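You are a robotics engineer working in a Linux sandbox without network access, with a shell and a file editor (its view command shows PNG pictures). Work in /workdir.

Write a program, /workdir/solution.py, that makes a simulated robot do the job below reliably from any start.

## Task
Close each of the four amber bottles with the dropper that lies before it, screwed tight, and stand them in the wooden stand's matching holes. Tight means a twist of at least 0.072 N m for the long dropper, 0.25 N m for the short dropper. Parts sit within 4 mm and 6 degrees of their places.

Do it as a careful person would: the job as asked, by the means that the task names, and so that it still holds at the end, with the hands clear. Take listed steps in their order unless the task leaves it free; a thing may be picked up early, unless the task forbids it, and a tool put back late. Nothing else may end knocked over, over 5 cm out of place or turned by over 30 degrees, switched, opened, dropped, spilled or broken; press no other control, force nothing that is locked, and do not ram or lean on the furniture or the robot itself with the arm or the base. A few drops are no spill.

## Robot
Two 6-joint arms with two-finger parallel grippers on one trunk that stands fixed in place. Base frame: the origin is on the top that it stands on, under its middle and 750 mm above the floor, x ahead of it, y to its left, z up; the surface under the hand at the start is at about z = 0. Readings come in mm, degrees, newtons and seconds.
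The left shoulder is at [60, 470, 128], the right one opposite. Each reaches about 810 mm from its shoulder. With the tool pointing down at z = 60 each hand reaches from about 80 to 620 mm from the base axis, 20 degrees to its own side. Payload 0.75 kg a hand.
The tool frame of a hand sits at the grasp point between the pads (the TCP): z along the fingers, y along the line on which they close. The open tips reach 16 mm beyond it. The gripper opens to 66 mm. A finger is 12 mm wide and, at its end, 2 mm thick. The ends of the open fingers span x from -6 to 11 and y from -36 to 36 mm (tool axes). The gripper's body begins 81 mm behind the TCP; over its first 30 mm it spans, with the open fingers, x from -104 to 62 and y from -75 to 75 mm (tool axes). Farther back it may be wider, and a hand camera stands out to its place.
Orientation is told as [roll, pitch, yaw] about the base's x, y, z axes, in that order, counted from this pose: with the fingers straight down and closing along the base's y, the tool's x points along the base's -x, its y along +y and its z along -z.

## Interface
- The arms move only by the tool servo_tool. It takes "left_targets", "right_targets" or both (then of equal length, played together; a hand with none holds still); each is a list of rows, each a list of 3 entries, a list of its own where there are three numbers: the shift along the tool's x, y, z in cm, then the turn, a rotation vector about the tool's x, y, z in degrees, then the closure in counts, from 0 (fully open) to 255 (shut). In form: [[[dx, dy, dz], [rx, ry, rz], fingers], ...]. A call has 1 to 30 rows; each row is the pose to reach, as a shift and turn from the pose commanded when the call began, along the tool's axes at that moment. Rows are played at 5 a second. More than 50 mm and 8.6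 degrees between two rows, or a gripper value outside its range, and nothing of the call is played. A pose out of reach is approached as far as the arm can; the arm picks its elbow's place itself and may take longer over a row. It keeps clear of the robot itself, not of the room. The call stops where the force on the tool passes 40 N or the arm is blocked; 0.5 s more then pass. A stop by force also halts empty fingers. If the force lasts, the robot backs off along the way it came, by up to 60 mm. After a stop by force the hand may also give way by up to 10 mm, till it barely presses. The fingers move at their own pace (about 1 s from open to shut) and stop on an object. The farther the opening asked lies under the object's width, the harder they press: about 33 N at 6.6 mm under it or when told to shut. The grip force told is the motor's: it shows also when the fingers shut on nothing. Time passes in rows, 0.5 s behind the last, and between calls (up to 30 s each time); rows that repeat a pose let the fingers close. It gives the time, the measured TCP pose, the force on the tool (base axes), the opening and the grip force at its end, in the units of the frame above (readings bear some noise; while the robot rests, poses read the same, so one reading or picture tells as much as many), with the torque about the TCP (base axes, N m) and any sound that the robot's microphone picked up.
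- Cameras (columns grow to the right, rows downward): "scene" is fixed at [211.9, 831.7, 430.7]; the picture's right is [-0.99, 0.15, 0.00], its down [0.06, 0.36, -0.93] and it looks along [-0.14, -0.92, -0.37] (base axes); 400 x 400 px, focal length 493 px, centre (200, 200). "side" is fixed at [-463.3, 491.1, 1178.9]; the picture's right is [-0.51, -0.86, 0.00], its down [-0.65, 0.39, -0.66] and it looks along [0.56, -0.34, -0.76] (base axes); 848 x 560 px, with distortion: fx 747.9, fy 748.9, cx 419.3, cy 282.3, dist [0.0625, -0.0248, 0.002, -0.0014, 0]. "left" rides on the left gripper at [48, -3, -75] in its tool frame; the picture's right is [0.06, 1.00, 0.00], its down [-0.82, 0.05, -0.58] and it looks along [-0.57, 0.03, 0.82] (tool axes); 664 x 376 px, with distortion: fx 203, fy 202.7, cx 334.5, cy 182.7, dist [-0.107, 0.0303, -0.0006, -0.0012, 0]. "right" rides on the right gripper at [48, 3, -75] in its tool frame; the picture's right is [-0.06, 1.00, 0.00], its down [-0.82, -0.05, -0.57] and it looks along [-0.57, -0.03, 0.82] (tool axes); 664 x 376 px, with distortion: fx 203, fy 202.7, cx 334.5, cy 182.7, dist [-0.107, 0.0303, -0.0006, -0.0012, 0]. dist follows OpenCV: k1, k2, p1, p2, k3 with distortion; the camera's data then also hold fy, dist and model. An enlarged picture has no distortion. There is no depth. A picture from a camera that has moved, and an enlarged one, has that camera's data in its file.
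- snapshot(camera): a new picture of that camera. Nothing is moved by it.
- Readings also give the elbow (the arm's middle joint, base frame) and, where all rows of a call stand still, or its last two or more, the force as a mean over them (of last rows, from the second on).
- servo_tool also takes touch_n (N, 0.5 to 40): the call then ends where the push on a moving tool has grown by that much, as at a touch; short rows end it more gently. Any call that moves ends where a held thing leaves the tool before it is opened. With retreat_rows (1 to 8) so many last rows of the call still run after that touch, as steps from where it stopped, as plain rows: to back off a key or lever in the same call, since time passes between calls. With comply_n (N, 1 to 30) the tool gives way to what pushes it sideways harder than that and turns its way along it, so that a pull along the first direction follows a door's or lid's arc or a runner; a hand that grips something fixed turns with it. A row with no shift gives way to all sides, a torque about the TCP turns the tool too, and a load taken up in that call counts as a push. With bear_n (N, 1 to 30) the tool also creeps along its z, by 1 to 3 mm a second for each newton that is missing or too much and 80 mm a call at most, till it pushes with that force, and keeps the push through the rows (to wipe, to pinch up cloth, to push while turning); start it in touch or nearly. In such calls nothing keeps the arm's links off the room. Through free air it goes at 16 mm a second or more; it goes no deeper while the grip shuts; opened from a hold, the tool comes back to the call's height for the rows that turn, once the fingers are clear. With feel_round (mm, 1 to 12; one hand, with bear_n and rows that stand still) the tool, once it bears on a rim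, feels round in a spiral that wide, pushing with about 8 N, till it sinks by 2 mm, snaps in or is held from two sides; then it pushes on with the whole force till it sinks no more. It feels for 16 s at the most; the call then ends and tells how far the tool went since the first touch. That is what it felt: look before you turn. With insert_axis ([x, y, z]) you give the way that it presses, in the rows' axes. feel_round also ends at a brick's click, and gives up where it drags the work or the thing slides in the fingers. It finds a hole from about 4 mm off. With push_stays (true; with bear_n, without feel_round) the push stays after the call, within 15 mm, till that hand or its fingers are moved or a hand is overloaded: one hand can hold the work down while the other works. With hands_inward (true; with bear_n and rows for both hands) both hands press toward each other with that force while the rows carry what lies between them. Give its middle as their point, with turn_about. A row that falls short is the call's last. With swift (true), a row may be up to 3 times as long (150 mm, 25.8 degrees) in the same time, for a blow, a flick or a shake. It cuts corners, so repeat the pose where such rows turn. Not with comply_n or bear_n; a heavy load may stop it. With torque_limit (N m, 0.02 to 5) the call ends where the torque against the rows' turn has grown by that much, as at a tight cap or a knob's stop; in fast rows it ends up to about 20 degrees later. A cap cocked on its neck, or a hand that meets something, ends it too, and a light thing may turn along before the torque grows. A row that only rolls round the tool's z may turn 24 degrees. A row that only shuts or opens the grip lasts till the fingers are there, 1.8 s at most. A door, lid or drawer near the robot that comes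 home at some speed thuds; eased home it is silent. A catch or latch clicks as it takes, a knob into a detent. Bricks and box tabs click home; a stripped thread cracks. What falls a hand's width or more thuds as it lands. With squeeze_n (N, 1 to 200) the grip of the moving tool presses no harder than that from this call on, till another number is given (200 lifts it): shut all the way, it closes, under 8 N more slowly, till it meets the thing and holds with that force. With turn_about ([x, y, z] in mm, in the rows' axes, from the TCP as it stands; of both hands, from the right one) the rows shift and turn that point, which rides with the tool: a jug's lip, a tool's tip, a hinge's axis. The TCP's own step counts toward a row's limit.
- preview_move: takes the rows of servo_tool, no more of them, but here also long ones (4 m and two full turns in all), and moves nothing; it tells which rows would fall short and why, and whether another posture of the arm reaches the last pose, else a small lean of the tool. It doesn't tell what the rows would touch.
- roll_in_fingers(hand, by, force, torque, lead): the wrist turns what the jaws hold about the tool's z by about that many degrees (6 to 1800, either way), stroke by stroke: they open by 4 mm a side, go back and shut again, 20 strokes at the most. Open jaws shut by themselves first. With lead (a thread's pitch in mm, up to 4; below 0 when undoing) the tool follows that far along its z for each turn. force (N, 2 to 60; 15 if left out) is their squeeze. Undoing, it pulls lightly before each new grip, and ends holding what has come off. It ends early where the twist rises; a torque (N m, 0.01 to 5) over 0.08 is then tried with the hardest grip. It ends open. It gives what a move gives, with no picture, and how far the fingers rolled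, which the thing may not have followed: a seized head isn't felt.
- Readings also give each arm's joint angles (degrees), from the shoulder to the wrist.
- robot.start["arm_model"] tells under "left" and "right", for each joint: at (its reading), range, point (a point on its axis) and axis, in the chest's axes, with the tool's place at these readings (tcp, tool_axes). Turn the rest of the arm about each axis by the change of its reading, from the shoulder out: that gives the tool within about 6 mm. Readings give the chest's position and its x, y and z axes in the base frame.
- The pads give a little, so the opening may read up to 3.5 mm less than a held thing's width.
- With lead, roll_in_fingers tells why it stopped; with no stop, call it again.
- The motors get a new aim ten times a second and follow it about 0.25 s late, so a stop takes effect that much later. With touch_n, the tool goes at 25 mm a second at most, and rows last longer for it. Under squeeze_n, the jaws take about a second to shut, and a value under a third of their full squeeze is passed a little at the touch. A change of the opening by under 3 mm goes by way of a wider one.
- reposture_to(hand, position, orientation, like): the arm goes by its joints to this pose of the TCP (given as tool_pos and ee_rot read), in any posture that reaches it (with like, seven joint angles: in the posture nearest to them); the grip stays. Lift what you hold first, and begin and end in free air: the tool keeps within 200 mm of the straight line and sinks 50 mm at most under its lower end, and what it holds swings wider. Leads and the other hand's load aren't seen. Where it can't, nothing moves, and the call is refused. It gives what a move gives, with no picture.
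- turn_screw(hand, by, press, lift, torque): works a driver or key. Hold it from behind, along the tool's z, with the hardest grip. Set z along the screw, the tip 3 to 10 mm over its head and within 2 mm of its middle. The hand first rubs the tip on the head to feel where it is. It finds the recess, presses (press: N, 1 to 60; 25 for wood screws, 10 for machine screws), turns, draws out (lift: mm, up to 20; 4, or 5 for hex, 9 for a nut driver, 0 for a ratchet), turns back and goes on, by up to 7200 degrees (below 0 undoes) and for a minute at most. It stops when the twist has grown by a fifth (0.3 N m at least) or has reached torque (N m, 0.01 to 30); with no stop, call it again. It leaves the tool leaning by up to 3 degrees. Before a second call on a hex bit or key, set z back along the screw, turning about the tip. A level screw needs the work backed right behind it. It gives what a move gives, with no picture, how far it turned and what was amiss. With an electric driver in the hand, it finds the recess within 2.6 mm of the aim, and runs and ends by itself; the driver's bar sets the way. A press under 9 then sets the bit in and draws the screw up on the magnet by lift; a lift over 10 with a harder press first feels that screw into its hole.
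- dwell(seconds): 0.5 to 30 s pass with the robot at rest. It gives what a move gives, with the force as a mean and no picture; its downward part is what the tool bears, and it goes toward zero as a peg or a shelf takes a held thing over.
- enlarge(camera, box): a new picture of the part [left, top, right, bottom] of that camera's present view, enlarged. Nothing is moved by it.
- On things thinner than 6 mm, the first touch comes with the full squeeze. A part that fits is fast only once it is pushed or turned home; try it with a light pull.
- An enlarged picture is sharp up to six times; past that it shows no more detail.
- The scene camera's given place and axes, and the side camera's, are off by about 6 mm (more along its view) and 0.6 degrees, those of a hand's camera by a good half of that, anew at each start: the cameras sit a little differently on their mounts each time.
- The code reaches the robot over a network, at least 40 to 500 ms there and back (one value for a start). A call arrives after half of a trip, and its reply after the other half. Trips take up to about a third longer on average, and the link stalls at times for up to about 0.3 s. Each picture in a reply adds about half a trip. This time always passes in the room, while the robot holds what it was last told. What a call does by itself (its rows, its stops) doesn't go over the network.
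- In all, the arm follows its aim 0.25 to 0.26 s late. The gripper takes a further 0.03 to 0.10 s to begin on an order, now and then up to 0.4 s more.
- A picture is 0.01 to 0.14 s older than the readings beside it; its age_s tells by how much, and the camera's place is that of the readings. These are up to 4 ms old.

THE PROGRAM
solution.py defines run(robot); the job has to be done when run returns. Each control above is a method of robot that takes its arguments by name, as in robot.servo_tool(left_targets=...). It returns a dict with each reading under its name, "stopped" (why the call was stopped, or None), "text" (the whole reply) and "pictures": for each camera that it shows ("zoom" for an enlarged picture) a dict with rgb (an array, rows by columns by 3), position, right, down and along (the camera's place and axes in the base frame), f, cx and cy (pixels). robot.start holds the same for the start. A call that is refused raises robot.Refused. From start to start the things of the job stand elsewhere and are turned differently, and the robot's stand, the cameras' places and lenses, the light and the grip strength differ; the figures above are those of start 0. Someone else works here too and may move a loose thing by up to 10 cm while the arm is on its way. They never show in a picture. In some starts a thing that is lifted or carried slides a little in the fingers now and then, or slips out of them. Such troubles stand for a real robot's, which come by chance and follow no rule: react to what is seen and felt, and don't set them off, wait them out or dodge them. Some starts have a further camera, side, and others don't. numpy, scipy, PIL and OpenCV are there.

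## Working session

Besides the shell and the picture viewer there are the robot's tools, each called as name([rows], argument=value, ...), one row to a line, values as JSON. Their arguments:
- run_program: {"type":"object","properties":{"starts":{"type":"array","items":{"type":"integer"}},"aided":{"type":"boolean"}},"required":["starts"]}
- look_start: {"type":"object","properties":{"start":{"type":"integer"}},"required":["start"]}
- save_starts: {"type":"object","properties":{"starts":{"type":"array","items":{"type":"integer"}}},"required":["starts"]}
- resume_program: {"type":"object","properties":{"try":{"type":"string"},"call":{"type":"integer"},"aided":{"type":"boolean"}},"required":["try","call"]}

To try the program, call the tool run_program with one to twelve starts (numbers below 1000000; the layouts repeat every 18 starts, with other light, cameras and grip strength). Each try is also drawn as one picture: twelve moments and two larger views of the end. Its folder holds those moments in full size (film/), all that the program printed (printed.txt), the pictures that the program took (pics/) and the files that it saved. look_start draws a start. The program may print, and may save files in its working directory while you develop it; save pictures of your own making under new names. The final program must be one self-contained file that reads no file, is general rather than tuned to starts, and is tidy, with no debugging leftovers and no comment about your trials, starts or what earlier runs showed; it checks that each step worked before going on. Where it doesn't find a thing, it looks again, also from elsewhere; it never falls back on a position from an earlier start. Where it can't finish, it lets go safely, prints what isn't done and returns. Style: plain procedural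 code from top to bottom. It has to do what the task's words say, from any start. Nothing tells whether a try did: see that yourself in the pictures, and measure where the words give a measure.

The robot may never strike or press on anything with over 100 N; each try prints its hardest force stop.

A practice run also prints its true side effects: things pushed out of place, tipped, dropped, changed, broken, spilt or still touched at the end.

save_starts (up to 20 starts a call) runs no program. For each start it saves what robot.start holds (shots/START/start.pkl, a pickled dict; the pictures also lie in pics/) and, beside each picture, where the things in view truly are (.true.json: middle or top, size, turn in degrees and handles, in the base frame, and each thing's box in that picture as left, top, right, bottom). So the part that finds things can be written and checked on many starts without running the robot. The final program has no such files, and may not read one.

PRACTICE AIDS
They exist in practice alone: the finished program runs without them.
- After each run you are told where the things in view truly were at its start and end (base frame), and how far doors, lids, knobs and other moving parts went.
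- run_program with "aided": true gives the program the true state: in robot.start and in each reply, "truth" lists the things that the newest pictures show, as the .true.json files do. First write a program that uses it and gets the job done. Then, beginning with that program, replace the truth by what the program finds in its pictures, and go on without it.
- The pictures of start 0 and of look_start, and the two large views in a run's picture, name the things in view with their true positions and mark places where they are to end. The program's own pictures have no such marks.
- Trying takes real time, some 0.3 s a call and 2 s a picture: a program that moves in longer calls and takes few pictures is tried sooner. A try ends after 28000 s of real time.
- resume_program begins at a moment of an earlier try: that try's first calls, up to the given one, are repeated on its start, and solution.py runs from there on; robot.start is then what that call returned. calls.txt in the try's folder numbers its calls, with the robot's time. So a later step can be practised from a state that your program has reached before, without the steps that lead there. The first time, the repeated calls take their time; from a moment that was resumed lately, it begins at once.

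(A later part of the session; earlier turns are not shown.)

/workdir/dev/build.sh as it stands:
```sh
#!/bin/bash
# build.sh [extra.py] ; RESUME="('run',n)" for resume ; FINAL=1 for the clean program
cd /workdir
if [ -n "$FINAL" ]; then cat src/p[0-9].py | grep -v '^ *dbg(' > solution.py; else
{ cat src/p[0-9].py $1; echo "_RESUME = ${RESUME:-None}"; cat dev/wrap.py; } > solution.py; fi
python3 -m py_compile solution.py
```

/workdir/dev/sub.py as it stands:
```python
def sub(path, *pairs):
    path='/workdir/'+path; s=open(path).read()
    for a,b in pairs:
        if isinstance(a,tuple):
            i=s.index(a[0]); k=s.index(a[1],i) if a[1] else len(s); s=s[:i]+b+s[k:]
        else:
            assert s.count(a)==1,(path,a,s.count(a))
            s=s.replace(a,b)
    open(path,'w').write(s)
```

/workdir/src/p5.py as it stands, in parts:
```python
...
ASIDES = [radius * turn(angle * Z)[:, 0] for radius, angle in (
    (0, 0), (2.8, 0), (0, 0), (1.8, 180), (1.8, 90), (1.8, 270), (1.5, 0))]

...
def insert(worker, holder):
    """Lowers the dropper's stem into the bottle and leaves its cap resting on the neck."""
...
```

```bash
cd /workdir && python3 - <<'EOF'
import sys
sys.path.insert(0,'dev')
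from sub import sub
sub('src/p5.py', ("(0, 0), (2.8, 0), (0, 0), (1.8, 180), (1.8, 90), (1.8, 270), (1.5, 0))", "(0, 0), (2.8, 0), (0, 0), (1.8, 270), (1.5, 0), (1.8, 180), (1.8, 90))"))
EOF
dev/build.sh && timeout 550 python3 -W ignore dev/mock.py 17 | tail -8; FINAL=1 dev/build.sh; diff solution.py dev/sol_022.py; cp solution.py dev/sol_022.py; python3 -m py_compile solution.py && grep -c dbg solution.py
```

```text
17 0 348 4 []
17 1 497 4 []
1204c1204
<     (0, 0), (2.8, 0), (0, 0), (1.8, 270), (1.5, 0), (1.8, 180), (1.8, 90))]
---
>     (0, 0), (2.8, 0), (0, 0), (1.8, 180), (1.8, 90), (1.8, 270), (1.5, 0))]
0
```

run_program(starts=[400,401,402,403,404,405,406,407,408,409,410,411], aided=false)

```text
start 400: the program ran to its end; ended at 1318 s after 730 calls; force stops 0; side effects: none; picture: runs/022_start400/film.png
truly, at the start (base frame, mm): large dropper bottle middle [179.0, 351.0, 56.0], turned 41.0 degrees; slim dropper bottle middle [189.0, 127.0, 29.0], turned -69.0 degrees; squat dropper bottle middle [203.0, -61.0, 28.0], turned -29.0 degrees; squat dropper bottle middle [293.0, -106.0, 28.0], turned -40.0 degrees; long dropper middle [134.0, 300.0, 8.0], turned -135.0 degrees; short dropper middle [281.0, 212.0, 10.0], turned -112.0 degrees; short dropper middle [270.0, 108.0, 10.0], turned -113.0 degrees; short dropper middle [376.0, -92.0, 10.0], turned -87.0 degrees; deodorant cap middle [459.0, 8.0, 100.0], turned -94.0 degrees; perfume cap middle [463.0, 184.0, 159.0], turned -82.0 degrees; roll-on deodorant middle [459.0, 8.0, 57.0], turned -94.0 degrees; perfume bottle middle [463.0, 184.0, 111.0], turned -82.0 degrees; organiser lid middle [493.0, 168.0, 121.0], turned to -0.0 degrees (shut 0.0, open 67.0);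 swivel mirror middle [546.0, 169.0, 239.0], turned to 124.1 degrees (shut 0.0, open 180.0); organiser top drawer middle [496.0, 169.0, 80.0], slid to 0.0 (shut 0.0, open 140.0); make-up organiser middle [504.0, 168.0, 129.0], turned -90.0 degrees
truly, at the end (base frame, mm): large dropper bottle middle [350.0, -287.0, 62.0], turned 48.0 degrees; slim dropper bottle middle [350.0, -340.0, 35.0], turned -60.0 degrees; squat dropper bottle middle [351.0, -389.0, 34.0], turned -5.0 degrees; squat dropper bottle middle [351.0, -440.0, 34.0], turned -5.0 degrees; long dropper middle [350.0, -287.0, 79.0], turned -27.0 degrees; short dropper middle [350.0, -340.0, 52.0], turned -46.0 degrees; short dropper middle [351.0, -389.0, 51.0], turned -43.0 degrees; short dropper middle [351.0, -440.0, 51.0], turned 138.0 degrees; wooden bottle stand middle [350.0, -362.0, 12.0], turned -90.0 degrees; glass stirring rod middle [215.0, -500.0, 3.0], turned -82.0 degrees; small beaker middle [350.0, -550.0, 34.0], turned -60.0 degrees; oil pump middle [512.0, -520.0, 183.0], slid to -0.0 (shut 0.0, open 15.0); perfume cap middle [463.0, 184.0, 159.0], turned -82.0 degrees; perfume bottle middle [463.0, 184.0, 111.0], turned -82.0 degrees; organiser lid middle [493.0, 168.0, 121.0], turned to -0.0 degrees (shut 0.0, open 67.0); jojoba pump bottle middle [525.0, -520.0, 80.0], turned -90.0 degrees
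truly, parts that move: organiser lid turns from 0 (shut) to 67 (open) degrees: -0 at the start, -0 to -0 on the way, -0 at the end; swivel mirror turns from 0 (shut) to 180 (open) degrees: 124.1 at the start, 124.1 to 124.1 on the way, 124.1 at the end; organiser top drawer slides from 0 (shut) to 140 (open) mm: 0 at the start, 0 to 0 on the way, 0 at the end; oil pump slides from 0 (shut) to 15 (open) mm: -0 at the start, -0 to -0 on the way, -0 at the end; organiser bottom drawer slides from 0 (shut) to 140 (open) mm: 0 at the start, 0 to 0 on the way, 0 at the end

start 401: the program ran to its end; ended at 1334 s after 791 calls; force stops 0; side effects: none; picture: runs/022_start401/film.png
truly, at the start (base frame, mm): large dropper bottle middle [272.0, 415.0, 56.0], turned -14.0 degrees; slim dropper bottle middle [96.0, 198.0, 29.0], turned -99.0 degrees; squat dropper bottle middle [352.0, 62.0, 28.0], turned -83.0 degrees; squat dropper bottle middle [101.0, 59.0, 28.0], turned 48.0 degrees; long dropper middle [267.0, 348.0, 8.0], turned -114.0 degrees; short dropper middle [226.0, 205.0, 10.0], turned -99.0 degrees; short dropper middle [271.0, 93.0, 10.0], turned -117.0 degrees; short dropper middle [169.0, -104.0, 10.0], turned -103.0 degrees; deodorant cap middle [459.0, 8.0, 100.0], turned -94.0 degrees; perfume cap middle [463.0, 184.0, 159.0], turned -82.0 degrees; roll-on deodorant middle [459.0, 8.0, 57.0], turned -94.0 degrees; perfume bottle middle [463.0, 184.0, 111.0], turned -82.0 degrees; swivel mirror middle [546.0, 169.0, 239.0], turned to 124.1 degrees (shut 0.0, open 180.0); organiser lid middle [493.0, 168.0, 121.0], turned to -0.0 degrees (shut 0.0, open 67.0); organiser top drawer middle [496.0, 169.0, 80.0], slid to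 0.0 (shut 0.0, open 140.0); make-up organiser middle [505.0, 168.0, 129.0], turned -90.0 degrees
truly, at the end (base frame, mm): large dropper bottle middle [351.0, -286.0, 62.0], turned -57.0 degrees; slim dropper bottle middle [352.0, -337.0, 35.0], turned -74.0 degrees; squat dropper bottle middle [352.0, -388.0, 34.0], turned -102.0 degrees; squat dropper bottle middle [350.0, -438.0, 34.0], turned 39.0 degrees; long dropper middle [351.0, -286.0, 79.0], turned -54.0 degrees; short dropper middle [352.0, -337.0, 52.0], turned -52.0 degrees; short dropper middle [352.0, -388.0, 51.0], turned -53.0 degrees; short dropper middle [350.0, -438.0, 51.0], turned 126.0 degrees; wooden bottle stand middle [351.0, -360.0, 12.0], turned -90.0 degrees; glass stirring rod middle [215.0, -500.0, 3.0], turned -82.0 degrees; small beaker middle [350.0, -550.0, 34.0], turned -60.0 degrees; oil pump middle [511.0, -520.0, 183.0], slid to -0.0 (shut 0.0, open 15.0); perfume cap middle [463.0, 184.0, 159.0], turned -82.0 degrees; perfume bottle middle [463.0, 184.0, 111.0], turned -82.0 degrees; jojoba pump bottle middle [525.0, -520.0, 80.0], turned -90.0 degrees; organiser lid middle [493.0, 168.0, 121.0], turned to -0.0 degrees (shut 0.0, open 67.0)
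truly, parts that move: swivel mirror turns from 0 (shut) to 180 (open) degrees: 124.1 at the start, 124.1 to 124.1 on the way, 124.1 at the end; organiser lid turns from 0 (shut) to 67 (open) degrees: -0 at the start, -0 to -0 on the way, -0 at the end; organiser top drawer slides from 0 (shut) to 140 (open) mm: 0 at the start, 0 to 0 on the way, 0 at the end; oil pump slides from 0 (shut) to 15 (open) mm: -0 at the start, -0 to -0 on the way, -0 at the end; organiser bottom drawer slides from 0 (shut) to 140 (open) mm: 0 at the start, 0 to 0 on the way, 0 at the end
Trouble: the collar does not go over the neck.

start 402: the program ran to its end; ended at 1389 s after 728 calls; force stops 0; side effects: none; picture: runs/022_start402/film.png
truly, at the start (base frame, mm): large dropper bottle middle [196.0, 395.0, 56.0], turned -168.0 degrees; slim dropper bottle middle [277.0, 443.0, 29.0], turned 1.0 degrees; squat dropper bottle middle [164.0, -18.0, 28.0], turned 63.0 degrees; squat dropper bottle middle [152.0, 49.0, 28.0], turned 165.0 degrees; long dropper middle [227.0, 334.0, 8.0], turned -87.0 degrees; short dropper middle [224.0, 240.0, 10.0], turned -129.0 degrees; short dropper middle [237.0, 92.0, 10.0], turned -105.0 degrees; short dropper middle [195.0, -100.0, 10.0], turned -110.0 degrees; deodorant cap middle [409.0, 8.0, 100.0], turned -94.0 degrees; roll-on deodorant middle [409.0, 8.0, 57.0], turned -94.0 degrees; perfume cap middle [413.0, 184.0, 159.0], turned -82.0 degrees; organiser lid middle [443.0, 168.0, 121.0], turned to -0.0 degrees (shut 0.0, open 67.0); perfume bottle middle [413.0, 184.0, 111.0], turned -82.0 degrees; swivel mirror middle [496.0, 169.0, 239.0], turned to 124.1 degrees (shut 0.0, open 180.0); organiser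 top drawer middle [446.0, 169.0, 80.0], slid to 0.0 (shut 0.0, open 140.0); make-up organiser middle [455.0, 168.0, 129.0], turned -90.0 degrees
truly, at the end (base frame, mm): large dropper bottle middle [302.0, -286.0, 62.0], turned -158.0 degrees; slim dropper bottle middle [302.0, -338.0, 35.0], turned -132.0 degrees; squat dropper bottle middle [302.0, -438.0, 34.0], turned 79.0 degrees; squat dropper bottle middle [302.0, -387.0, 34.0], turned -161.0 degrees; long dropper middle [303.0, -286.0, 79.0], turned -22.0 degrees; short dropper middle [302.0, -338.0, 52.0], turned -172.0 degrees; short dropper middle [302.0, -387.0, 51.0], turned -40.0 degrees; short dropper middle [302.0, -438.0, 51.0], turned 142.0 degrees; oil pump middle [461.0, -520.0, 183.0], slid to -0.0 (shut 0.0, open 15.0); wooden bottle stand middle [302.0, -360.0, 12.0], turned -90.0 degrees; small beaker middle [300.0, -550.0, 34.0], turned -60.0 degrees; perfume cap middle [413.0, 184.0, 159.0], turned -82.0 degrees; glass stirring rod middle [165.0, -500.0, 3.0], turned -82.0 degrees; perfume bottle middle [413.0, 184.0, 111.0], turned -82.0 degrees; jojoba pump bottle middle [475.0, -520.0, 80.0], turned -90.0 degrees; organiser lid middle [443.0, 168.0, 121.0], turned to -0.0 degrees (shut 0.0, open 67.0)
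truly, parts that move: organiser lid turns from 0 (shut) to 67 (open) degrees: -0 at the start, -0 to -0 on the way, -0 at the end; swivel mirror turns from 0 (shut) to 180 (open) degrees: 124.1 at the start, 124.1 to 124.1 on the way, 124.1 at the end; organiser top drawer slides from 0 (shut) to 140 (open) mm: 0 at the start, 0 to 0 on the way, 0 at the end; oil pump slides from 0 (shut) to 15 (open) mm: -0 at the start, -0 to -0 on the way, -0 at the end; organiser bottom drawer slides from 0 (shut) to 140 (open) mm: 0 at the start, 0 to 0 on the way, 0 at the end

start 403: the program ran to its end; ended at 1463 s after 725 calls; force stops 0; side effects: none; picture: runs/022_start403/film.png
truly, at the start (base frame, mm): large dropper bottle middle [166.0, 202.0, 56.0], turned -106.0 degrees; slim dropper bottle middle [237.0, 418.0, 29.0], turned 116.0 degrees; squat dropper bottle middle [419.0, 273.0, 28.0], turned -12.0 degrees; squat dropper bottle middle [195.0, 6.0, 28.0], turned 72.0 degrees; long dropper middle [238.0, 315.0, 8.0], turned -89.0 degrees; short dropper middle [320.0, 248.0, 10.0], turned -121.0 degrees; short dropper middle [325.0, 168.0, 10.0], turned -119.0 degrees; short dropper middle [300.0, 11.0, 10.0], turned -71.0 degrees; deodorant cap middle [509.0, 58.0, 100.0], turned -94.0 degrees; perfume cap middle [513.0, 234.0, 159.0], turned -82.0 degrees; roll-on deodorant middle [509.0, 58.0, 57.0], turned -94.0 degrees; perfume bottle middle [513.0, 234.0, 111.0], turned -82.0 degrees; organiser lid middle [543.0, 218.0, 121.0], turned to -0.0 degrees (shut 0.0, open 67.0); swivel mirror middle [596.0, 219.0, 239.0], turned to 124.1 degrees (shut 0.0, open 180.0); organiser top drawer middle [546.0, 219.0, 80.0], slid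 to 0.0 (shut 0.0, open 140.0); make-up organiser middle [554.0, 218.0, 129.0], turned -90.0 degrees
truly, at the end (base frame, mm): large dropper bottle middle [400.0, -234.0, 62.0], turned -107.0 degrees; slim dropper bottle middle [400.0, -286.0, 35.0], turned 68.0 degrees; squat dropper bottle middle [400.0, -336.0, 34.0], turned -65.0 degrees; squat dropper bottle middle [400.0, -386.0, 34.0], turned 82.0 degrees; long dropper middle [400.0, -234.0, 79.0], turned -64.0 degrees; short dropper middle [400.0, -286.0, 52.0], turned -50.0 degrees; short dropper middle [400.0, -336.0, 51.0], turned -71.0 degrees; short dropper middle [400.0, -386.0, 51.0], turned 132.0 degrees; glass stirring rod middle [265.0, -450.0, 3.0], turned -82.0 degrees; small beaker middle [400.0, -500.0, 34.0], turned -60.0 degrees; wooden bottle stand middle [400.0, -309.0, 12.0], turned -90.0 degrees; perfume cap middle [513.0, 234.0, 159.0], turned -82.0 degrees; oil pump middle [562.0, -470.0, 183.0], slid to -0.0 (shut 0.0, open 15.0); perfume bottle middle [513.0, 234.0, 111.0], turned -82.0 degrees; organiser lid middle [543.0, 218.0, 121.0], turned to -0.0 degrees (shut 0.0, open 67.0); jojoba pump bottle middle [575.0, -470.0, 80.0], turned -90.0 degrees
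truly, parts that move: organiser lid turns from 0 (shut) to 67 (open) degrees: -0 at the start, -0 to -0 on the way, -0 at the end; swivel mirror turns from 0 (shut) to 180 (open) degrees: 124.1 at the start, 124.1 to 124.1 on the way, 124.1 at the end; organiser top drawer slides from 0 (shut) to 140 (open) mm: 0 at the start, 0 to 0 on the way, 0 at the end; organiser bottom drawer slides from 0 (shut) to 140 (open) mm: 0 at the start, 0 to 0 on the way, 0 at the end; oil pump slides from 0 (shut) to 15 (open) mm: -0 at the start, -0 to -0 on the way, -0 at the end

start 404: the program ran to its end; ended at 1090 s after 662 calls; force stops 0; side effects: none; picture: runs/022_start404/film.png
truly, at the start (base frame, mm): large dropper bottle middle [255.0, 432.0, 56.0], turned 7.0 degrees; slim dropper bottle middle [65.0, 278.0, 29.0], turned 47.0 degrees; squat dropper bottle middle [83.0, 54.0, 28.0], turned -139.0 degrees; squat dropper bottle middle [119.0, -148.0, 28.0], turned -115.0 degrees; long dropper middle [228.0, 318.0, 8.0], turned -73.0 degrees; short dropper middle [214.0, 158.0, 10.0], turned -85.0 degrees; short dropper middle [171.0, 61.0, 10.0], turned -90.0 degrees; short dropper middle [136.0, -94.0, 10.0], turned -133.0 degrees; oil pump middle [462.0, -520.0, 183.0], slid to -0.0 (shut 0.0, open 15.0); jojoba pump bottle middle [475.0, -520.0, 80.0], turned -90.0 degrees; small beaker middle [300.0, -550.0, 34.0], turned -60.0 degrees; wooden bottle stand middle [300.0, -360.0, 12.0], turned -90.0 degrees; small funnel middle [398.0, -653.0, 25.0], turned -50.0 degrees; large beaker middle [490.0, -685.0, 48.0], turned 110.0 degrees; perfume cap middle [413.0, 184.0, 159.0], turned -82.0 degrees; swivel mirror middle [496.0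, 169.0, 239.0], turned to 124.1 degrees (shut 0.0, open 180.0)
truly, at the end (base frame, mm): large dropper bottle middle [301.0, -285.0, 62.0], turned -36.0 degrees; slim dropper bottle middle [302.0, -336.0, 35.0], turned 83.0 degrees; squat dropper bottle middle [301.0, -387.0, 34.0], turned 135.0 degrees; squat dropper bottle middle [301.0, -437.0, 34.0], turned -105.0 degrees; long dropper middle [301.0, -285.0, 79.0], turned -53.0 degrees; short dropper middle [302.0, -336.0, 52.0], turned -37.0 degrees; short dropper middle [301.0, -387.0, 51.0], turned 142.0 degrees; short dropper middle [301.0, -437.0, 51.0], turned 141.0 degrees; oil pump middle [462.0, -520.0, 183.0], slid to -0.0 (shut 0.0, open 15.0); wooden bottle stand middle [301.0, -360.0, 12.0], turned -90.0 degrees; small beaker middle [300.0, -550.0, 34.0], turned -60.0 degrees; perfume cap middle [413.0, 184.0, 159.0], turned -82.0 degrees; glass stirring rod middle [165.0, -500.0, 3.0], turned -82.0 degrees; perfume bottle middle [413.0, 184.0, 111.0], turned -82.0 degrees; jojoba pump bottle middle [475.0, -520.0, 80.0], turned -90.0 degrees; organiser lid middle [443.0, 168.0, 121.0], turned to -0.0 degrees (shut 0.0, open 67.0)
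truly, parts that move: oil pump slides from 0 (shut) to 15 (open) mm: -0 at the start, -0 to -0 on the way, -0 at the end; swivel mirror turns from 0 (shut) to 180 (open) degrees: 124.1 at the start, 124.1 to 124.1 on the way, 124.1 at the end; organiser lid turns from 0 (shut) to 67 (open) degrees: -0 at the start, -0 to -0 on the way, -0 at the end; organiser top drawer slides from 0 (shut) to 140 (open) mm: 0 at the start, 0 to 0 on the way, 0 at the end; organiser bottom drawer slides from 0 (shut) to 140 (open) mm: 0 at the start, 0 to 0 on the way, 0 at the end

start 405: the program ran to its end; ended at 1207 s after 688 calls; force stops 0; side effects: none; picture: runs/022_start405/film.png
truly, at the start (base frame, mm): large dropper bottle middle [262.0, 491.0, 56.0], turned 52.0 degrees; slim dropper bottle middle [133.0, 103.0, 29.0], turned -131.0 degrees; squat dropper bottle middle [130.0, 272.0, 28.0], turned -13.0 degrees; squat dropper bottle middle [296.0, 110.0, 28.0], turned 34.0 degrees; long dropper middle [250.0, 411.0, 8.0], turned -76.0 degrees; short dropper middle [257.0, 264.0, 10.0], turned -135.0 degrees; short dropper middle [250.0, 180.0, 10.0], turned -91.0 degrees; short dropper middle [397.0, -5.0, 10.0], turned -94.0 degrees; oil pump middle [512.0, -420.0, 183.0], slid to -0.0 (shut 0.0, open 15.0); small beaker middle [350.0, -450.0, 34.0], turned -60.0 degrees; jojoba pump bottle middle [525.0, -420.0, 80.0], turned -90.0 degrees; small funnel middle [448.0, -553.0, 25.0], turned -50.0 degrees; perfume cap middle [463.0, 284.0, 159.0], turned -82.0 degrees; perfume bottle middle [463.0, 284.0, 111.0], turned -82.0 degrees; large beaker middle [540.0, -585.0, 48.0], turned 110.0 degrees; swivel mirror middle [546.0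, 269.0, 239.0], turned to 124.1 degrees (shut 0.0, open 180.0)
truly, at the end (base frame, mm): large dropper bottle middle [351.0, -185.0, 62.0], turned -8.0 degrees; slim dropper bottle middle [352.0, -236.0, 35.0], turned -108.0 degrees; squat dropper bottle middle [352.0, -287.0, 34.0], turned 2.0 degrees; squat dropper bottle middle [352.0, -336.0, 34.0], turned 55.0 degrees; long dropper middle [351.0, -185.0, 79.0], turned -39.0 degrees; short dropper middle [352.0, -236.0, 52.0], turned -30.0 degrees; short dropper middle [352.0, -287.0, 51.0], turned -63.0 degrees; short dropper middle [352.0, -336.0, 51.0], turned 133.0 degrees; small beaker middle [350.0, -450.0, 34.0], turned -60.0 degrees; glass stirring rod middle [215.0, -400.0, 3.0], turned -82.0 degrees; perfume cap middle [463.0, 284.0, 159.0], turned -82.0 degrees; oil pump middle [512.0, -420.0, 183.0], slid to -0.0 (shut 0.0, open 15.0); perfume bottle middle [463.0, 284.0, 111.0], turned -82.0 degrees; wooden bottle stand middle [351.0, -260.0, 12.0], turned -90.0 degrees; organiser lid middle [493.0, 268.0, 121.0], turned to -0.0 degrees (shut 0.0, open 67.0); swivel mirror middle [546.0, 269.0, 239.0], turned to 124.1 degrees (shut 0.0, open 180.0)
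truly, parts that move: oil pump slides from 0 (shut) to 15 (open) mm: -0 at the start, -0 to -0 on the way, -0 at the end; swivel mirror turns from 0 (shut) to 180 (open) degrees: 124.1 at the start, 124.1 to 124.1 on the way, 124.1 at the end; organiser lid turns from 0 (shut) to 67 (open) degrees: -0 at the start, -0 to -0 on the way, -0 at the end; organiser top drawer slides from 0 (shut) to 140 (open) mm: 0 at the start, 0 to 0 on the way, 0 at the end; organiser bottom drawer slides from 0 (shut) to 140 (open) mm: 0 at the start, 0 to 0 on the way, 0 at the end

start 406: the program ran to its end; ended at 1286 s after 717 calls; force stops 0; side effects: none; picture: runs/022_start406/film.png
truly, at the start (base frame, mm): large dropper bottle middle [132.0, 72.0, 56.0], turned -143.0 degrees; slim dropper bottle middle [216.0, 175.0, 29.0], turned 126.0 degrees; squat dropper bottle middle [265.0, 3.0, 28.0], turned 32.0 degrees; squat dropper bottle middle [403.0, 15.0, 28.0], turned 51.0 degrees; long dropper middle [187.0, 250.0, 8.0], turned -77.0 degrees; short dropper middle [330.0, 274.0, 10.0], turned -135.0 degrees; short dropper middle [384.0, 153.0, 10.0], turned -127.0 degrees; short dropper middle [355.0, 58.0, 10.0], turned -68.0 degrees; perfume cap middle [513.0, 234.0, 159.0], turned -82.0 degrees; perfume bottle middle [513.0, 234.0, 111.0], turned -82.0 degrees; deodorant cap middle [509.0, 58.0, 100.0], turned -94.0 degrees; organiser lid middle [543.0, 218.0, 121.0], turned to -0.0 degrees (shut 0.0, open 67.0); swivel mirror middle [596.0, 219.0, 239.0], turned to 124.1 degrees (shut 0.0, open 180.0); roll-on deodorant middle [509.0, 58.0, 57.0], turned -94.0 degrees; organiser top drawer middle [546.0, 219.0, 80.0], slid to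 0.0 (shut 0.0, open 140.0); wooden bottle stand middle [400.0, -310.0, 12.0], turned -90.0 degrees
truly, at the end (base frame, mm): large dropper bottle middle [401.0, -235.0, 62.0], turned -131.0 degrees; slim dropper bottle middle [400.0, -287.0, 35.0], turned 120.0 degrees; squat dropper bottle middle [400.0, -389.0, 34.0], turned 56.0 degrees; squat dropper bottle middle [400.0, -337.0, 34.0], turned 20.0 degrees; long dropper middle [401.0, -235.0, 79.0], turned -63.0 degrees; short dropper middle [400.0, -287.0, 52.0], turned -47.0 degrees; short dropper middle [400.0, -337.0, 52.0], turned -53.0 degrees; short dropper middle [400.0, -389.0, 51.0], turned 142.0 degrees; glass stirring rod middle [265.0, -450.0, 3.0], turned -82.0 degrees; small beaker middle [400.0, -500.0, 34.0], turned -60.0 degrees; wooden bottle stand middle [400.0, -311.0, 12.0], turned -90.0 degrees; oil pump middle [561.0, -470.0, 183.0], slid to -0.0 (shut 0.0, open 15.0); perfume cap middle [513.0, 234.0, 159.0], turned -82.0 degrees; perfume bottle middle [513.0, 234.0, 111.0], turned -82.0 degrees; organiser lid middle [543.0, 218.0, 121.0], turned to -0.0 degrees (shut 0.0, open 67.0); jojoba pump bottle middle [575.0, -470.0, 80.0], turned -90.0 degrees
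truly, parts that move: organiser lid turns from 0 (shut) to 67 (open) degrees: -0 at the start, -0 to -0 on the way, -0 at the end; swivel mirror turns from 0 (shut) to 180 (open) degrees: 124.1 at the start, 124.1 to 124.1 on the way, 124.1 at the end; organiser top drawer slides from 0 (shut) to 140 (open) mm: 0 at the start, 0 to 0 on the way, 0 at the end; oil pump slides from 0 (shut) to 15 (open) mm: -0 at the start, -0 to -0 on the way, -0 at the end; organiser bottom drawer slides from 0 (shut) to 140 (open) mm: 0 at the start, 0 to 0 on the way, 0 at the end

start 407: the program ran to its end; ended at 1193 s after 750 calls; force stops 0; side effects: none; picture: runs/022_start407/film.png
truly, at the start (base frame, mm): large dropper bottle middle [347.0, 448.0, 56.0], turned -30.0 degrees; slim dropper bottle middle [214.0, 166.0, 29.0], turned 76.0 degrees; squat dropper bottle middle [403.0, 116.0, 28.0], turned 146.0 degrees; squat dropper bottle middle [164.0, 174.0, 28.0], turned -2.0 degrees; long dropper middle [296.0, 398.0, 8.0], turned -124.0 degrees; short dropper middle [360.0, 251.0, 10.0], turned -139.0 degrees; short dropper middle [312.0, 166.0, 10.0], turned -98.0 degrees; short dropper middle [328.0, 8.0, 10.0], turned -79.0 degrees; deodorant cap middle [509.0, 58.0, 100.0], turned -94.0 degrees; perfume cap middle [513.0, 234.0, 159.0], turned -82.0 degrees; roll-on deodorant middle [509.0, 58.0, 57.0], turned -94.0 degrees; perfume bottle middle [513.0, 234.0, 111.0], turned -82.0 degrees; swivel mirror middle [596.0, 219.0, 239.0], turned to 124.1 degrees (shut 0.0, open 180.0); organiser lid middle [543.0, 218.0, 121.0], turned to -0.0 degrees (shut 0.0, open 67.0); organiser top drawer middle [546.0, 219.0, 80.0], slid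 to 0.0 (shut 0.0, open 140.0); make-up organiser middle [555.0, 218.0, 129.0], turned -90.0 degrees
truly, at the end (base frame, mm): large dropper bottle middle [400.0, -234.0, 62.0], turned -82.0 degrees; slim dropper bottle middle [401.0, -286.0, 35.0], turned 51.0 degrees; squat dropper bottle middle [401.0, -386.0, 34.0], turned 121.0 degrees; squat dropper bottle middle [401.0, -336.0, 34.0], turned 12.0 degrees; long dropper middle [400.0, -234.0, 79.0], turned -50.0 degrees; short dropper middle [401.0, -286.0, 52.0], turned -36.0 degrees; short dropper middle [401.0, -336.0, 51.0], turned -53.0 degrees; short dropper middle [401.0, -386.0, 51.0], turned -50.0 degrees; glass stirring rod middle [265.0, -450.0, 3.0], turned -82.0 degrees; small beaker middle [400.0, -500.0, 34.0], turned -60.0 degrees; wooden bottle stand middle [401.0, -310.0, 12.0], turned -90.0 degrees; perfume cap middle [513.0, 234.0, 159.0], turned -82.0 degrees; oil pump middle [561.0, -470.0, 183.0], slid to -0.0 (shut 0.0, open 15.0); perfume bottle middle [513.0, 234.0, 111.0], turned -82.0 degrees; organiser lid middle [543.0, 218.0, 121.0], turned to -0.0 degrees (shut 0.0, open 67.0); jojoba pump bottle middle [575.0, -470.0, 80.0], turned -90.0 degrees
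truly, parts that move: swivel mirror turns from 0 (shut) to 180 (open) degrees: 124.1 at the start, 124.1 to 124.1 on the way, 124.1 at the end; organiser lid turns from 0 (shut) to 67 (open) degrees: -0 at the start, -0 to -0 on the way, -0 at the end; organiser top drawer slides from 0 (shut) to 140 (open) mm: 0 at the start, 0 to 0 on the way, 0 at the end; organiser bottom drawer slides from 0 (shut) to 140 (open) mm: 0 at the start, 0 to 0 on the way, 0 at the end; oil pump slides from 0 (shut) to 15 (open) mm: -0 at the start, -0 to -0 on the way, -0 at the end

start 408: the program ran to its end; ended at 1466 s after 875 calls; force stops 0; side effects: none; picture: runs/022_start408/film.png
truly, at the start (base frame, mm): large dropper bottle middle [212.0, 327.0, 56.0], turned -178.0 degrees; slim dropper bottle middle [179.0, 419.0, 29.0], turned 70.0 degrees; squat dropper bottle middle [216.0, 228.0, 28.0], turned -150.0 degrees; squat dropper bottle middle [145.0, 50.0, 28.0], turned 175.0 degrees; long dropper middle [285.0, 408.0, 8.0], turned -96.0 degrees; short dropper middle [290.0, 330.0, 10.0], turned -121.0 degrees; short dropper middle [292.0, 208.0, 10.0], turned -111.0 degrees; short dropper middle [246.0, 38.0, 10.0], turned -73.0 degrees; oil pump middle [512.0, -420.0, 183.0], slid to -0.0 (shut 0.0, open 15.0); small beaker middle [350.0, -450.0, 34.0], turned -60.0 degrees; jojoba pump bottle middle [525.0, -420.0, 80.0], turned -90.0 degrees; small funnel middle [448.0, -553.0, 25.0], turned -50.0 degrees; large beaker middle [540.0, -585.0, 48.0], turned 110.0 degrees; perfume cap middle [463.0, 284.0, 159.0], turned -82.0 degrees; glass stirring rod middle [215.0, -400.0, 3.0], turned -82.0 degrees; wooden bottle stand middle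 [350.0, -260.0, 12.0], turned -90.0 degrees
truly, at the end (base frame, mm): large dropper bottle middle [351.0, -183.0, 62.0], turned 158.0 degrees; slim dropper bottle middle [350.0, -235.0, 35.0], turned 173.0 degrees; squat dropper bottle middle [351.0, -285.0, 34.0], turned -162.0 degrees; squat dropper bottle middle [350.0, -335.0, 34.0], turned 60.0 degrees; long dropper middle [351.0, -183.0, 79.0], turned -58.0 degrees; short dropper middle [350.0, -235.0, 52.0], turned -51.0 degrees; short dropper middle [351.0, -285.0, 51.0], turned -64.0 degrees; short dropper middle [350.0, -335.0, 51.0], turned 127.0 degrees; small beaker middle [350.0, -450.0, 34.0], turned -60.0 degrees; glass stirring rod middle [215.0, -400.0, 3.0], turned -82.0 degrees; perfume cap middle [463.0, 284.0, 159.0], turned -82.0 degrees; oil pump middle [512.0, -420.0, 183.0], slid to -0.0 (shut 0.0, open 15.0); perfume bottle middle [463.0, 284.0, 111.0], turned -82.0 degrees; wooden bottle stand middle [350.0, -259.0, 12.0], turned -90.0 degrees; organiser lid middle [493.0, 268.0, 121.0], turned to -0.0 degrees (shut 0.0, open 67.0); swivel mirror middle [546.0, 269.0, 239.0], turned to 124.1 degrees (shut 0.0, open 180.0)
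truly, parts that move: oil pump slides from 0 (shut) to 15 (open) mm: -0 at the start, -0 to -0 on the way, -0 at the end; organiser lid turns from 0 (shut) to 67 (open) degrees: -0 at the start, -0 to -0 on the way, -0 at the end; swivel mirror turns from 0 (shut) to 180 (open) degrees: 124.1 at the start, 124.1 to 124.1 on the way, 124.1 at the end; organiser top drawer slides from 0 (shut) to 140 (open) mm: 0 at the start, 0 to 0 on the way, 0 at the end; organiser bottom drawer slides from 0 (shut) to 140 (open) mm: 0 at the start, 0 to 0 on the way, 0 at the end
Trouble: something is in the way of the fingers at the slim bottle.
Trouble: the squat bottle is not where it was.

start 409: the program ran to its end; ended at 1065 s after 670 calls; force stops 0; side effects: none; picture: runs/022_start409/film.png
truly, at the start (base frame, mm): large dropper bottle middle [185.0, 246.0, 56.0], turned 177.0 degrees; slim dropper bottle middle [352.0, 447.0, 29.0], turned 161.0 degrees; squat dropper bottle middle [304.0, -90.0, 28.0], turned 112.0 degrees; squat dropper bottle middle [412.0, -29.0, 28.0], turned -124.0 degrees; long dropper middle [248.0, 365.0, 8.0], turned -82.0 degrees; short dropper middle [285.0, 256.0, 10.0], turned -156.0 degrees; short dropper middle [197.0, 55.0, 10.0], turned -82.0 degrees; short dropper middle [332.0, 30.0, 10.0], turned -89.0 degrees; perfume cap middle [513.0, 234.0, 159.0], turned -82.0 degrees; perfume bottle middle [513.0, 234.0, 111.0], turned -82.0 degrees; organiser lid middle [543.0, 218.0, 121.0], turned to -0.0 degrees (shut 0.0, open 67.0); organiser top drawer middle [546.0, 219.0, 80.0], slid to 0.0 (shut 0.0, open 140.0); swivel mirror middle [596.0, 219.0, 239.0], turned to 124.1 degrees (shut 0.0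, open 180.0); deodorant cap middle [509.0, 58.0, 100.0], turned -94.0 degrees; make-up organiser middle [555.0, 218.0, 129.0], turned -90.0 degrees; organiser bottom drawer middle [545.0, 219.0, 23.0], slid to 0.0 (shut 0.0, open 140.0)
truly, at the end (base frame, mm): large dropper bottle middle [400.0, -236.0, 62.0], turned 179.0 degrees; slim dropper bottle middle [400.0, -288.0, 35.0], turned 137.0 degrees; squat dropper bottle middle [400.0, -338.0, 34.0], turned 143.0 degrees; squat dropper bottle middle [400.0, -387.0, 34.0], turned -71.0 degrees; long dropper middle [400.0, -236.0, 79.0], turned -55.0 degrees; short dropper middle [400.0, -288.0, 52.0], turned -46.0 degrees; short dropper middle [400.0, -338.0, 51.0], turned 141.0 degrees; short dropper middle [400.0, -387.0, 51.0], turned 135.0 degrees; glass stirring rod middle [265.0, -450.0, 3.0], turned -82.0 degrees; small beaker middle [400.0, -500.0, 34.0], turned -60.0 degrees; wooden bottle stand middle [400.0, -310.0, 12.0], turned -90.0 degrees; oil pump middle [561.0, -470.0, 183.0], slid to -0.0 (shut 0.0, open 15.0); perfume cap middle [513.0, 234.0, 159.0], turned -82.0 degrees; perfume bottle middle [513.0, 234.0, 111.0], turned -82.0 degrees; organiser lid middle [543.0, 218.0, 121.0], turned to -0.0 degrees (shut 0.0, open 67.0); jojoba pump bottle middle [575.0, -470.0, 80.0], turned -90.0 degrees
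truly, parts that move: organiser lid turns from 0 (shut) to 67 (open) degrees: -0 at the start, -0 to -0 on the way, -0 at the end; organiser top drawer slides from 0 (shut) to 140 (open) mm: 0 at the start, 0 to 0 on the way, 0 at the end; swivel mirror turns from 0 (shut) to 180 (open) degrees: 124.1 at the start, 124.1 to 124.1 on the way, 124.1 at the end; organiser bottom drawer slides from 0 (shut) to 140 (open) mm: 0 at the start, 0 to 0 on the way, 0 at the end; oil pump slides from 0 (shut) to 15 (open) mm: -0 at the start, -0 to -0 on the way, -0 at the end

start 410: the program ran to its end; ended at 1331 s after 744 calls; force stops 0; side effects: none; picture: runs/022_start410/film.png
truly, at the start (base frame, mm): large dropper bottle middle [256.0, 440.0, 56.0], turned -116.0 degrees; slim dropper bottle middle [361.0, 2.0, 29.0], turned -122.0 degrees; squat dropper bottle middle [335.0, -59.0, 28.0], turned -51.0 degrees; squat dropper bottle middle [148.0, -60.0, 28.0], turned 157.0 degrees; long dropper middle [229.0, 363.0, 8.0], turned -123.0 degrees; short dropper middle [226.0, 217.0, 10.0], turned -109.0 degrees; short dropper middle [316.0, 121.0, 10.0], turned -106.0 degrees; short dropper middle [255.0, -60.0, 10.0], turned -83.0 degrees; deodorant cap middle [459.0, 58.0, 100.0], turned -94.0 degrees; roll-on deodorant middle [459.0, 58.0, 57.0], turned -94.0 degrees; perfume cap middle [463.0, 234.0, 159.0], turned -82.0 degrees; swivel mirror middle [546.0, 219.0, 239.0], turned to 124.1 degrees (shut 0.0, open 180.0); perfume bottle middle [463.0, 234.0, 111.0], turned -82.0 degrees; organiser lid middle [493.0, 218.0, 121.0], turned to -0.0 degrees (shut 0.0, open 67.0); organiser top drawer middle [496.0, 219.0, 80.0],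 slid to 0.0 (shut 0.0, open 140.0); make-up organiser middle [505.0, 218.0, 129.0], turned -90.0 degrees
truly, at the end (base frame, mm): large dropper bottle middle [349.0, -234.0, 62.0], turned -168.0 degrees; slim dropper bottle middle [349.0, -286.0, 35.0], turned -160.0 degrees; squat dropper bottle middle [349.0, -337.0, 34.0], turned -45.0 degrees; squat dropper bottle middle [349.0, -387.0, 34.0], turned 168.0 degrees; long dropper middle [349.0, -234.0, 79.0], turned -57.0 degrees; short dropper middle [349.0, -286.0, 52.0], turned -34.0 degrees; short dropper middle [349.0, -337.0, 51.0], turned -55.0 degrees; short dropper middle [349.0, -387.0, 51.0], turned 137.0 degrees; glass stirring rod middle [215.0, -450.0, 3.0], turned -82.0 degrees; small beaker middle [350.0, -500.0, 34.0], turned -60.0 degrees; oil pump middle [511.0, -470.0, 183.0], slid to -0.0 (shut 0.0, open 15.0); wooden bottle stand middle [349.0, -310.0, 12.0], turned -90.0 degrees; perfume cap middle [463.0, 234.0, 159.0], turned -82.0 degrees; perfume bottle middle [463.0, 234.0, 111.0], turned -82.0 degrees; organiser lid middle [493.0, 218.0, 121.0], turned to -0.0 degrees (shut 0.0, open 67.0); jojoba pump bottle middle [525.0, -470.0, 80.0], turned -90.0 degrees
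truly, parts that move: swivel mirror turns from 0 (shut) to 180 (open) degrees: 124.1 at the start, 124.1 to 124.1 on the way, 124.1 at the end; organiser lid turns from 0 (shut) to 67 (open) degrees: -0 at the start, -0 to -0 on the way, -0 at the end; organiser top drawer slides from 0 (shut) to 140 (open) mm: 0 at the start, 0 to 0 on the way, 0 at the end; oil pump slides from 0 (shut) to 15 (open) mm: -0 at the start, -0 to -0 on the way, -0 at the end; organiser bottom drawer slides from 0 (shut) to 140 (open) mm: 0 at the start, 0 to 0 on the way, 0 at the end
Trouble: the squat bottle is not where it was.

start 411: the program ran to its end; ended at 1272 s after 743 calls; force stops 0; side effects: none; picture: runs/022_start411/film.png
truly, at the start (base frame, mm): large dropper bottle middle [222.0, 493.0, 56.0], turned -74.0 degrees; slim dropper bottle middle [148.0, 63.0, 29.0], turned -100.0 degrees; squat dropper bottle middle [252.0, 264.0, 28.0], turned 36.0 degrees; squat dropper bottle middle [288.0, 5.0, 28.0], turned -29.0 degrees; long dropper middle [275.0, 397.0, 8.0], turned -103.0 degrees; short dropper middle [207.0, 172.0, 10.0], turned -85.0 degrees; short dropper middle [353.0, 156.0, 10.0], turned -107.0 degrees; short dropper middle [364.0, -8.0, 10.0], turned -121.0 degrees; oil pump middle [562.0, -470.0, 183.0], slid to -0.0 (shut 0.0, open 15.0); small beaker middle [400.0, -500.0, 34.0], turned -60.0 degrees; jojoba pump bottle middle [575.0, -470.0, 80.0], turned -90.0 degrees; glass stirring rod middle [265.0, -450.0, 3.0], turned -82.0 degrees; wooden bottle stand middle [400.0, -310.0, 12.0], turned -90.0 degrees; small funnel middle [498.0, -603.0, 25.0], turned -50.0 degrees; large beaker middle [590.0, -635.0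, 48.0], turned 110.0 degrees; kitchen scale middle [315.0, -690.0, 9.0], turned -90.0 degrees
truly, at the end (base frame, mm): large dropper bottle middle [402.0, -234.0, 62.0], turned -130.0 degrees; slim dropper bottle middle [402.0, -287.0, 35.0], turned -78.0 degrees; squat dropper bottle middle [402.0, -338.0, 34.0], turned 27.0 degrees; squat dropper bottle middle [402.0, -387.0, 34.0], turned -1.0 degrees; long dropper middle [402.0, -234.0, 79.0], turned -53.0 degrees; short dropper middle [402.0, -287.0, 52.0], turned -43.0 degrees; short dropper middle [402.0, -338.0, 51.0], turned -60.0 degrees; short dropper middle [402.0, -387.0, 51.0], turned 128.0 degrees; glass stirring rod middle [265.0, -450.0, 3.0], turned -82.0 degrees; small beaker middle [400.0, -500.0, 34.0], turned -60.0 degrees; wooden bottle stand middle [401.0, -310.0, 12.0], turned -90.0 degrees; perfume cap middle [513.0, 234.0, 159.0], turned -82.0 degrees; oil pump middle [562.0, -470.0, 183.0], slid to -0.0 (shut 0.0, open 15.0); perfume bottle middle [513.0, 234.0, 111.0], turned -82.0 degrees; organiser lid middle [543.0, 218.0, 121.0], turned to -0.0 degrees (shut 0.0, open 67.0); swivel mirror middle [596.0, 219.0, 239.0], turned to 124.1 degrees (shut 0.0, open 180.0)
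truly, parts that move: oil pump slides from 0 (shut) to 15 (open) mm: -0 at the start, -0 to -0 on the way, -0 at the end; organiser lid turns from 0 (shut) to 67 (open) degrees: -0 at the start, -0 to -0 on the way, -0 at the end; swivel mirror turns from 0 (shut) to 180 (open) degrees: 124.1 at the start, 124.1 to 124.1 on the way, 124.1 at the end; organiser top drawer slides from 0 (shut) to 140 (open) mm: 0 at the start, 0 to 0 on the way, 0 at the end; organiser bottom drawer slides from 0 (shut) to 140 (open) mm: 0 at the start, 0 to 0 on the way, 0 at the end
Trouble: the left hand lost the large bottle.
```

```bash
cd /workdir; ls runs/022_start411 runs/022_start411/film; head -c 1500 runs/022_start411/calls.txt; grep -n -i "dwell" runs/022_start411/calls.txt | head -20; cat dev/finalpics.py
```

```text
runs/022_start411:
calls.txt
film
film.png
pics
printed.txt
solution.py

runs/022_start411/film:
00_0s.png
01_42s.png
02_100s.png
03_160s.png
04_225s.png
05_313s.png
06_435s.png
07_602s.png
08_786s.png
09_970s.png
10_1137s.png
11_1272s.png
1 2.1 s servo_tool
2 4.8 s servo_tool
3 7.1 s servo_tool
4 7.4 s enlarge
5 11.1 s servo_tool
6 11.3 s enlarge
7 14.6 s servo_tool
8 14.9 s enlarge
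9 15.3 s enlarge
10 18.8 s servo_tool
11 19.0 s enlarge
12 21.2 s servo_tool
13 21.4 s enlarge
14 26.7 s servo_tool
15 28.4 s servo_tool
16 28.7 s enlarge
17 29.0 s enlarge
18 32.3 s servo_tool
19 32.5 s enlarge
20 32.8 s enlarge
21 36.1 s servo_tool
22 36.3 s enlarge
23 41.4 s servo_tool
24 44.6 s servo_tool
25 44.9 s enlarge
26 48.7 s servo_tool
27 48.9 s enlarge
28 52.2 s servo_tool
29 52.4 s enlarge
30 52.7 s enlarge
31 56.2 s servo_tool
32 56.4 s enlarge
33 58.7 s servo_tool
34 58.9 s enlarge
35 64.3 s servo_tool
36 66.0 s servo_tool
37 66.2 s enlarge
38 66.6 s enlarge
39 69.9 s servo_tool
40 70.1 s enlarge
41 70.4 s enlarge
42 73.7 s servo_tool
43 73.9 s enlarge
44 79.0 s servo_tool
45 99.8 s servo_tool
46 102.3 s servo_tool
47 102.6 s enlarge
48 105.3 s servo_tool
49 105.6 s enlarge
50 106.3 s enlarge
51 108.8 s servo_tool
52 109.1 s enlarge
53 111.8 s servo_tool
54 112.0 s enlarge
55 112.6 s enlarge
56 115.1 s servo_tool
57 115.3 s enlarge
58 116.1 s enlarge
59 119.0 s servo_tool
60 119.2 s enlarge
61 122.0 s servo_tool
62 122.2 s enlarge
63 124.5 s servo_tool
64 124.7 s enlarge
65 125.4 s enlarge
66 129.6 s servo_tool
67 131.9 s servo_tool
68 132.1 s enlarge
69 133.3 s enlarge
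70 136.2 s servo_tool
71 138.7 s servo_tool
72 138.9 s preview_move
73 140.0 s servo_tool
74 141.6 s servo_tool
75 141.8 s enlarge
76 143.5 s servo_193:193 347.4 s dwell
194:194 348.6 s dwell
195:195 349.8 s dwell
196:196 351.0 s dwell
353:353 621.3 s dwell
354:354 622.5 s dwell
355:355 623.7 s dwell
356:356 624.9 s dwell
358:358 627.6 s dwell
359:359 628.8 s dwell
360:360 630.0 s dwell
361:361 631.2 s dwell
520:520 902.2 s dwell
521:521 903.4 s dwell
522:522 904.6 s dwell
523:523 905.8 s dwell
526:526 910.0 s dwell
527:527 911.3 s dwell
528:528 912.5 s dwell
529:529 913.7 s dwell
# finalpics.py RUN [from to] : list wide pictures of a FINAL run, or montage of a range -> pics/m1.png
import sys,glob,json,cv2,numpy as np
run=sys.argv[1]; F=sorted(glob.glob(f'/workdir/runs/{run}/pics/*_zoom.png'))
if len(sys.argv)<3:
    for i,f in enumerate(F):
        j=json.load(open(f[:-3]+'json')); im=cv2.imread(f)
        if i>22 and j['f']<400: print(i,f[-12:],im.shape,round(j['f']),np.round(j['position']))
else:
    T=[]
    for i in range(int(sys.argv[2]),int(sys.argv[3])):
        im=cv2.imread(F[i]); s=250/max(im.shape[:2]); im=cv2.resize((255*(im/255.)**.6).astype('uint8'),None,fx=s,fy=s,interpolation=cv2.INTER_AREA)
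        t=np.zeros((250,250,3),'uint8'); t[:im.shape[0],:im.shape[1]]=im; cv2.putText(t,f'{i} {F[i][-12:-9]}',(3,14),0,.5,(0,255,255)); T.append(t)
    while len(T)%5: T.append(T[0]*0)
    cv2.imwrite('/workdir/pics/m1.png',np.vstack([np.hstack(T[i:i+5]) for i in range(0,len(T),5)]))
```

View /workdir/runs/022_start411/film.png

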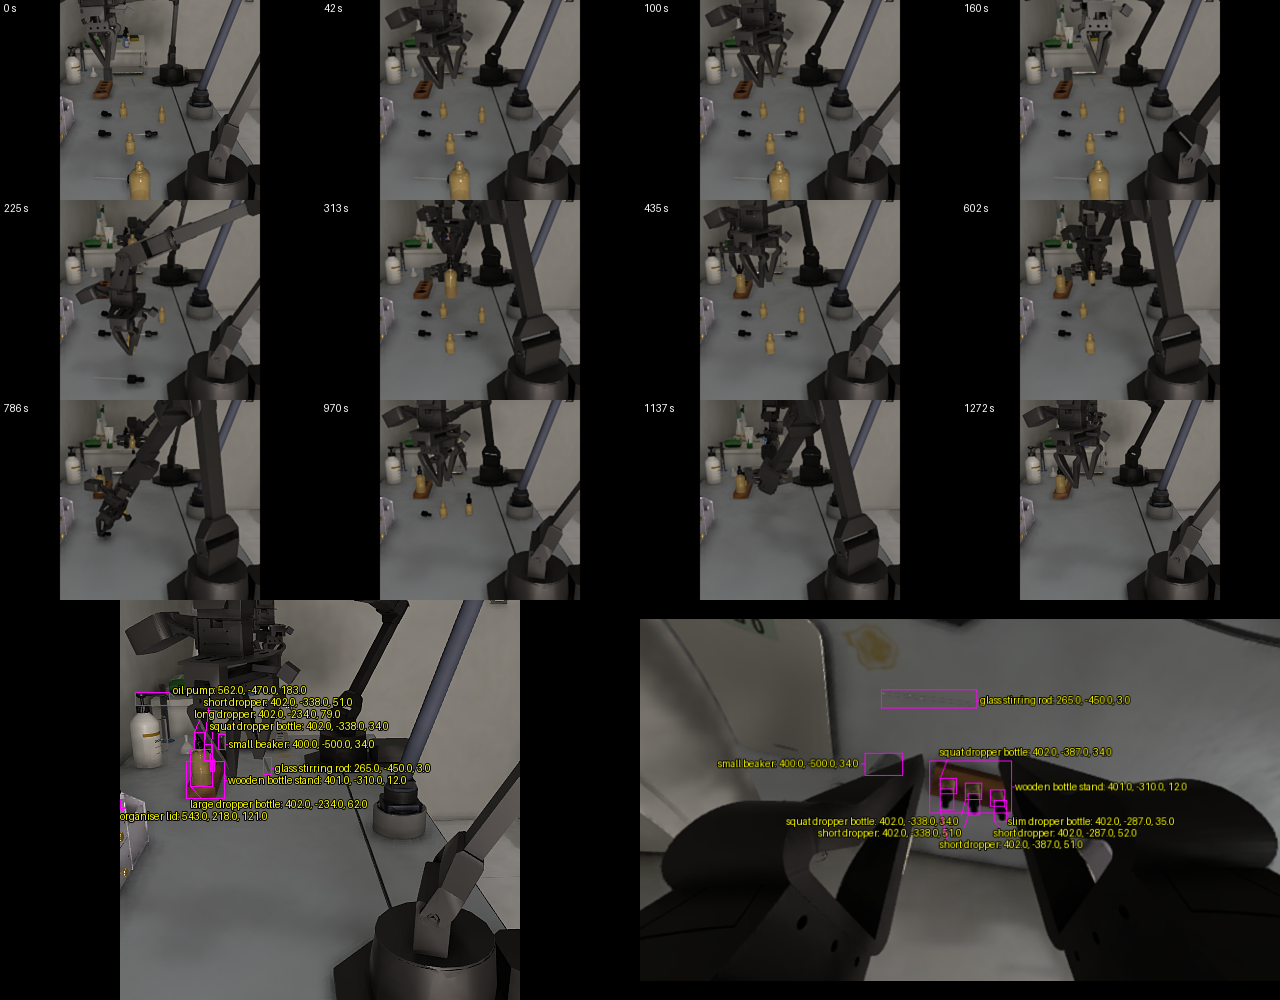

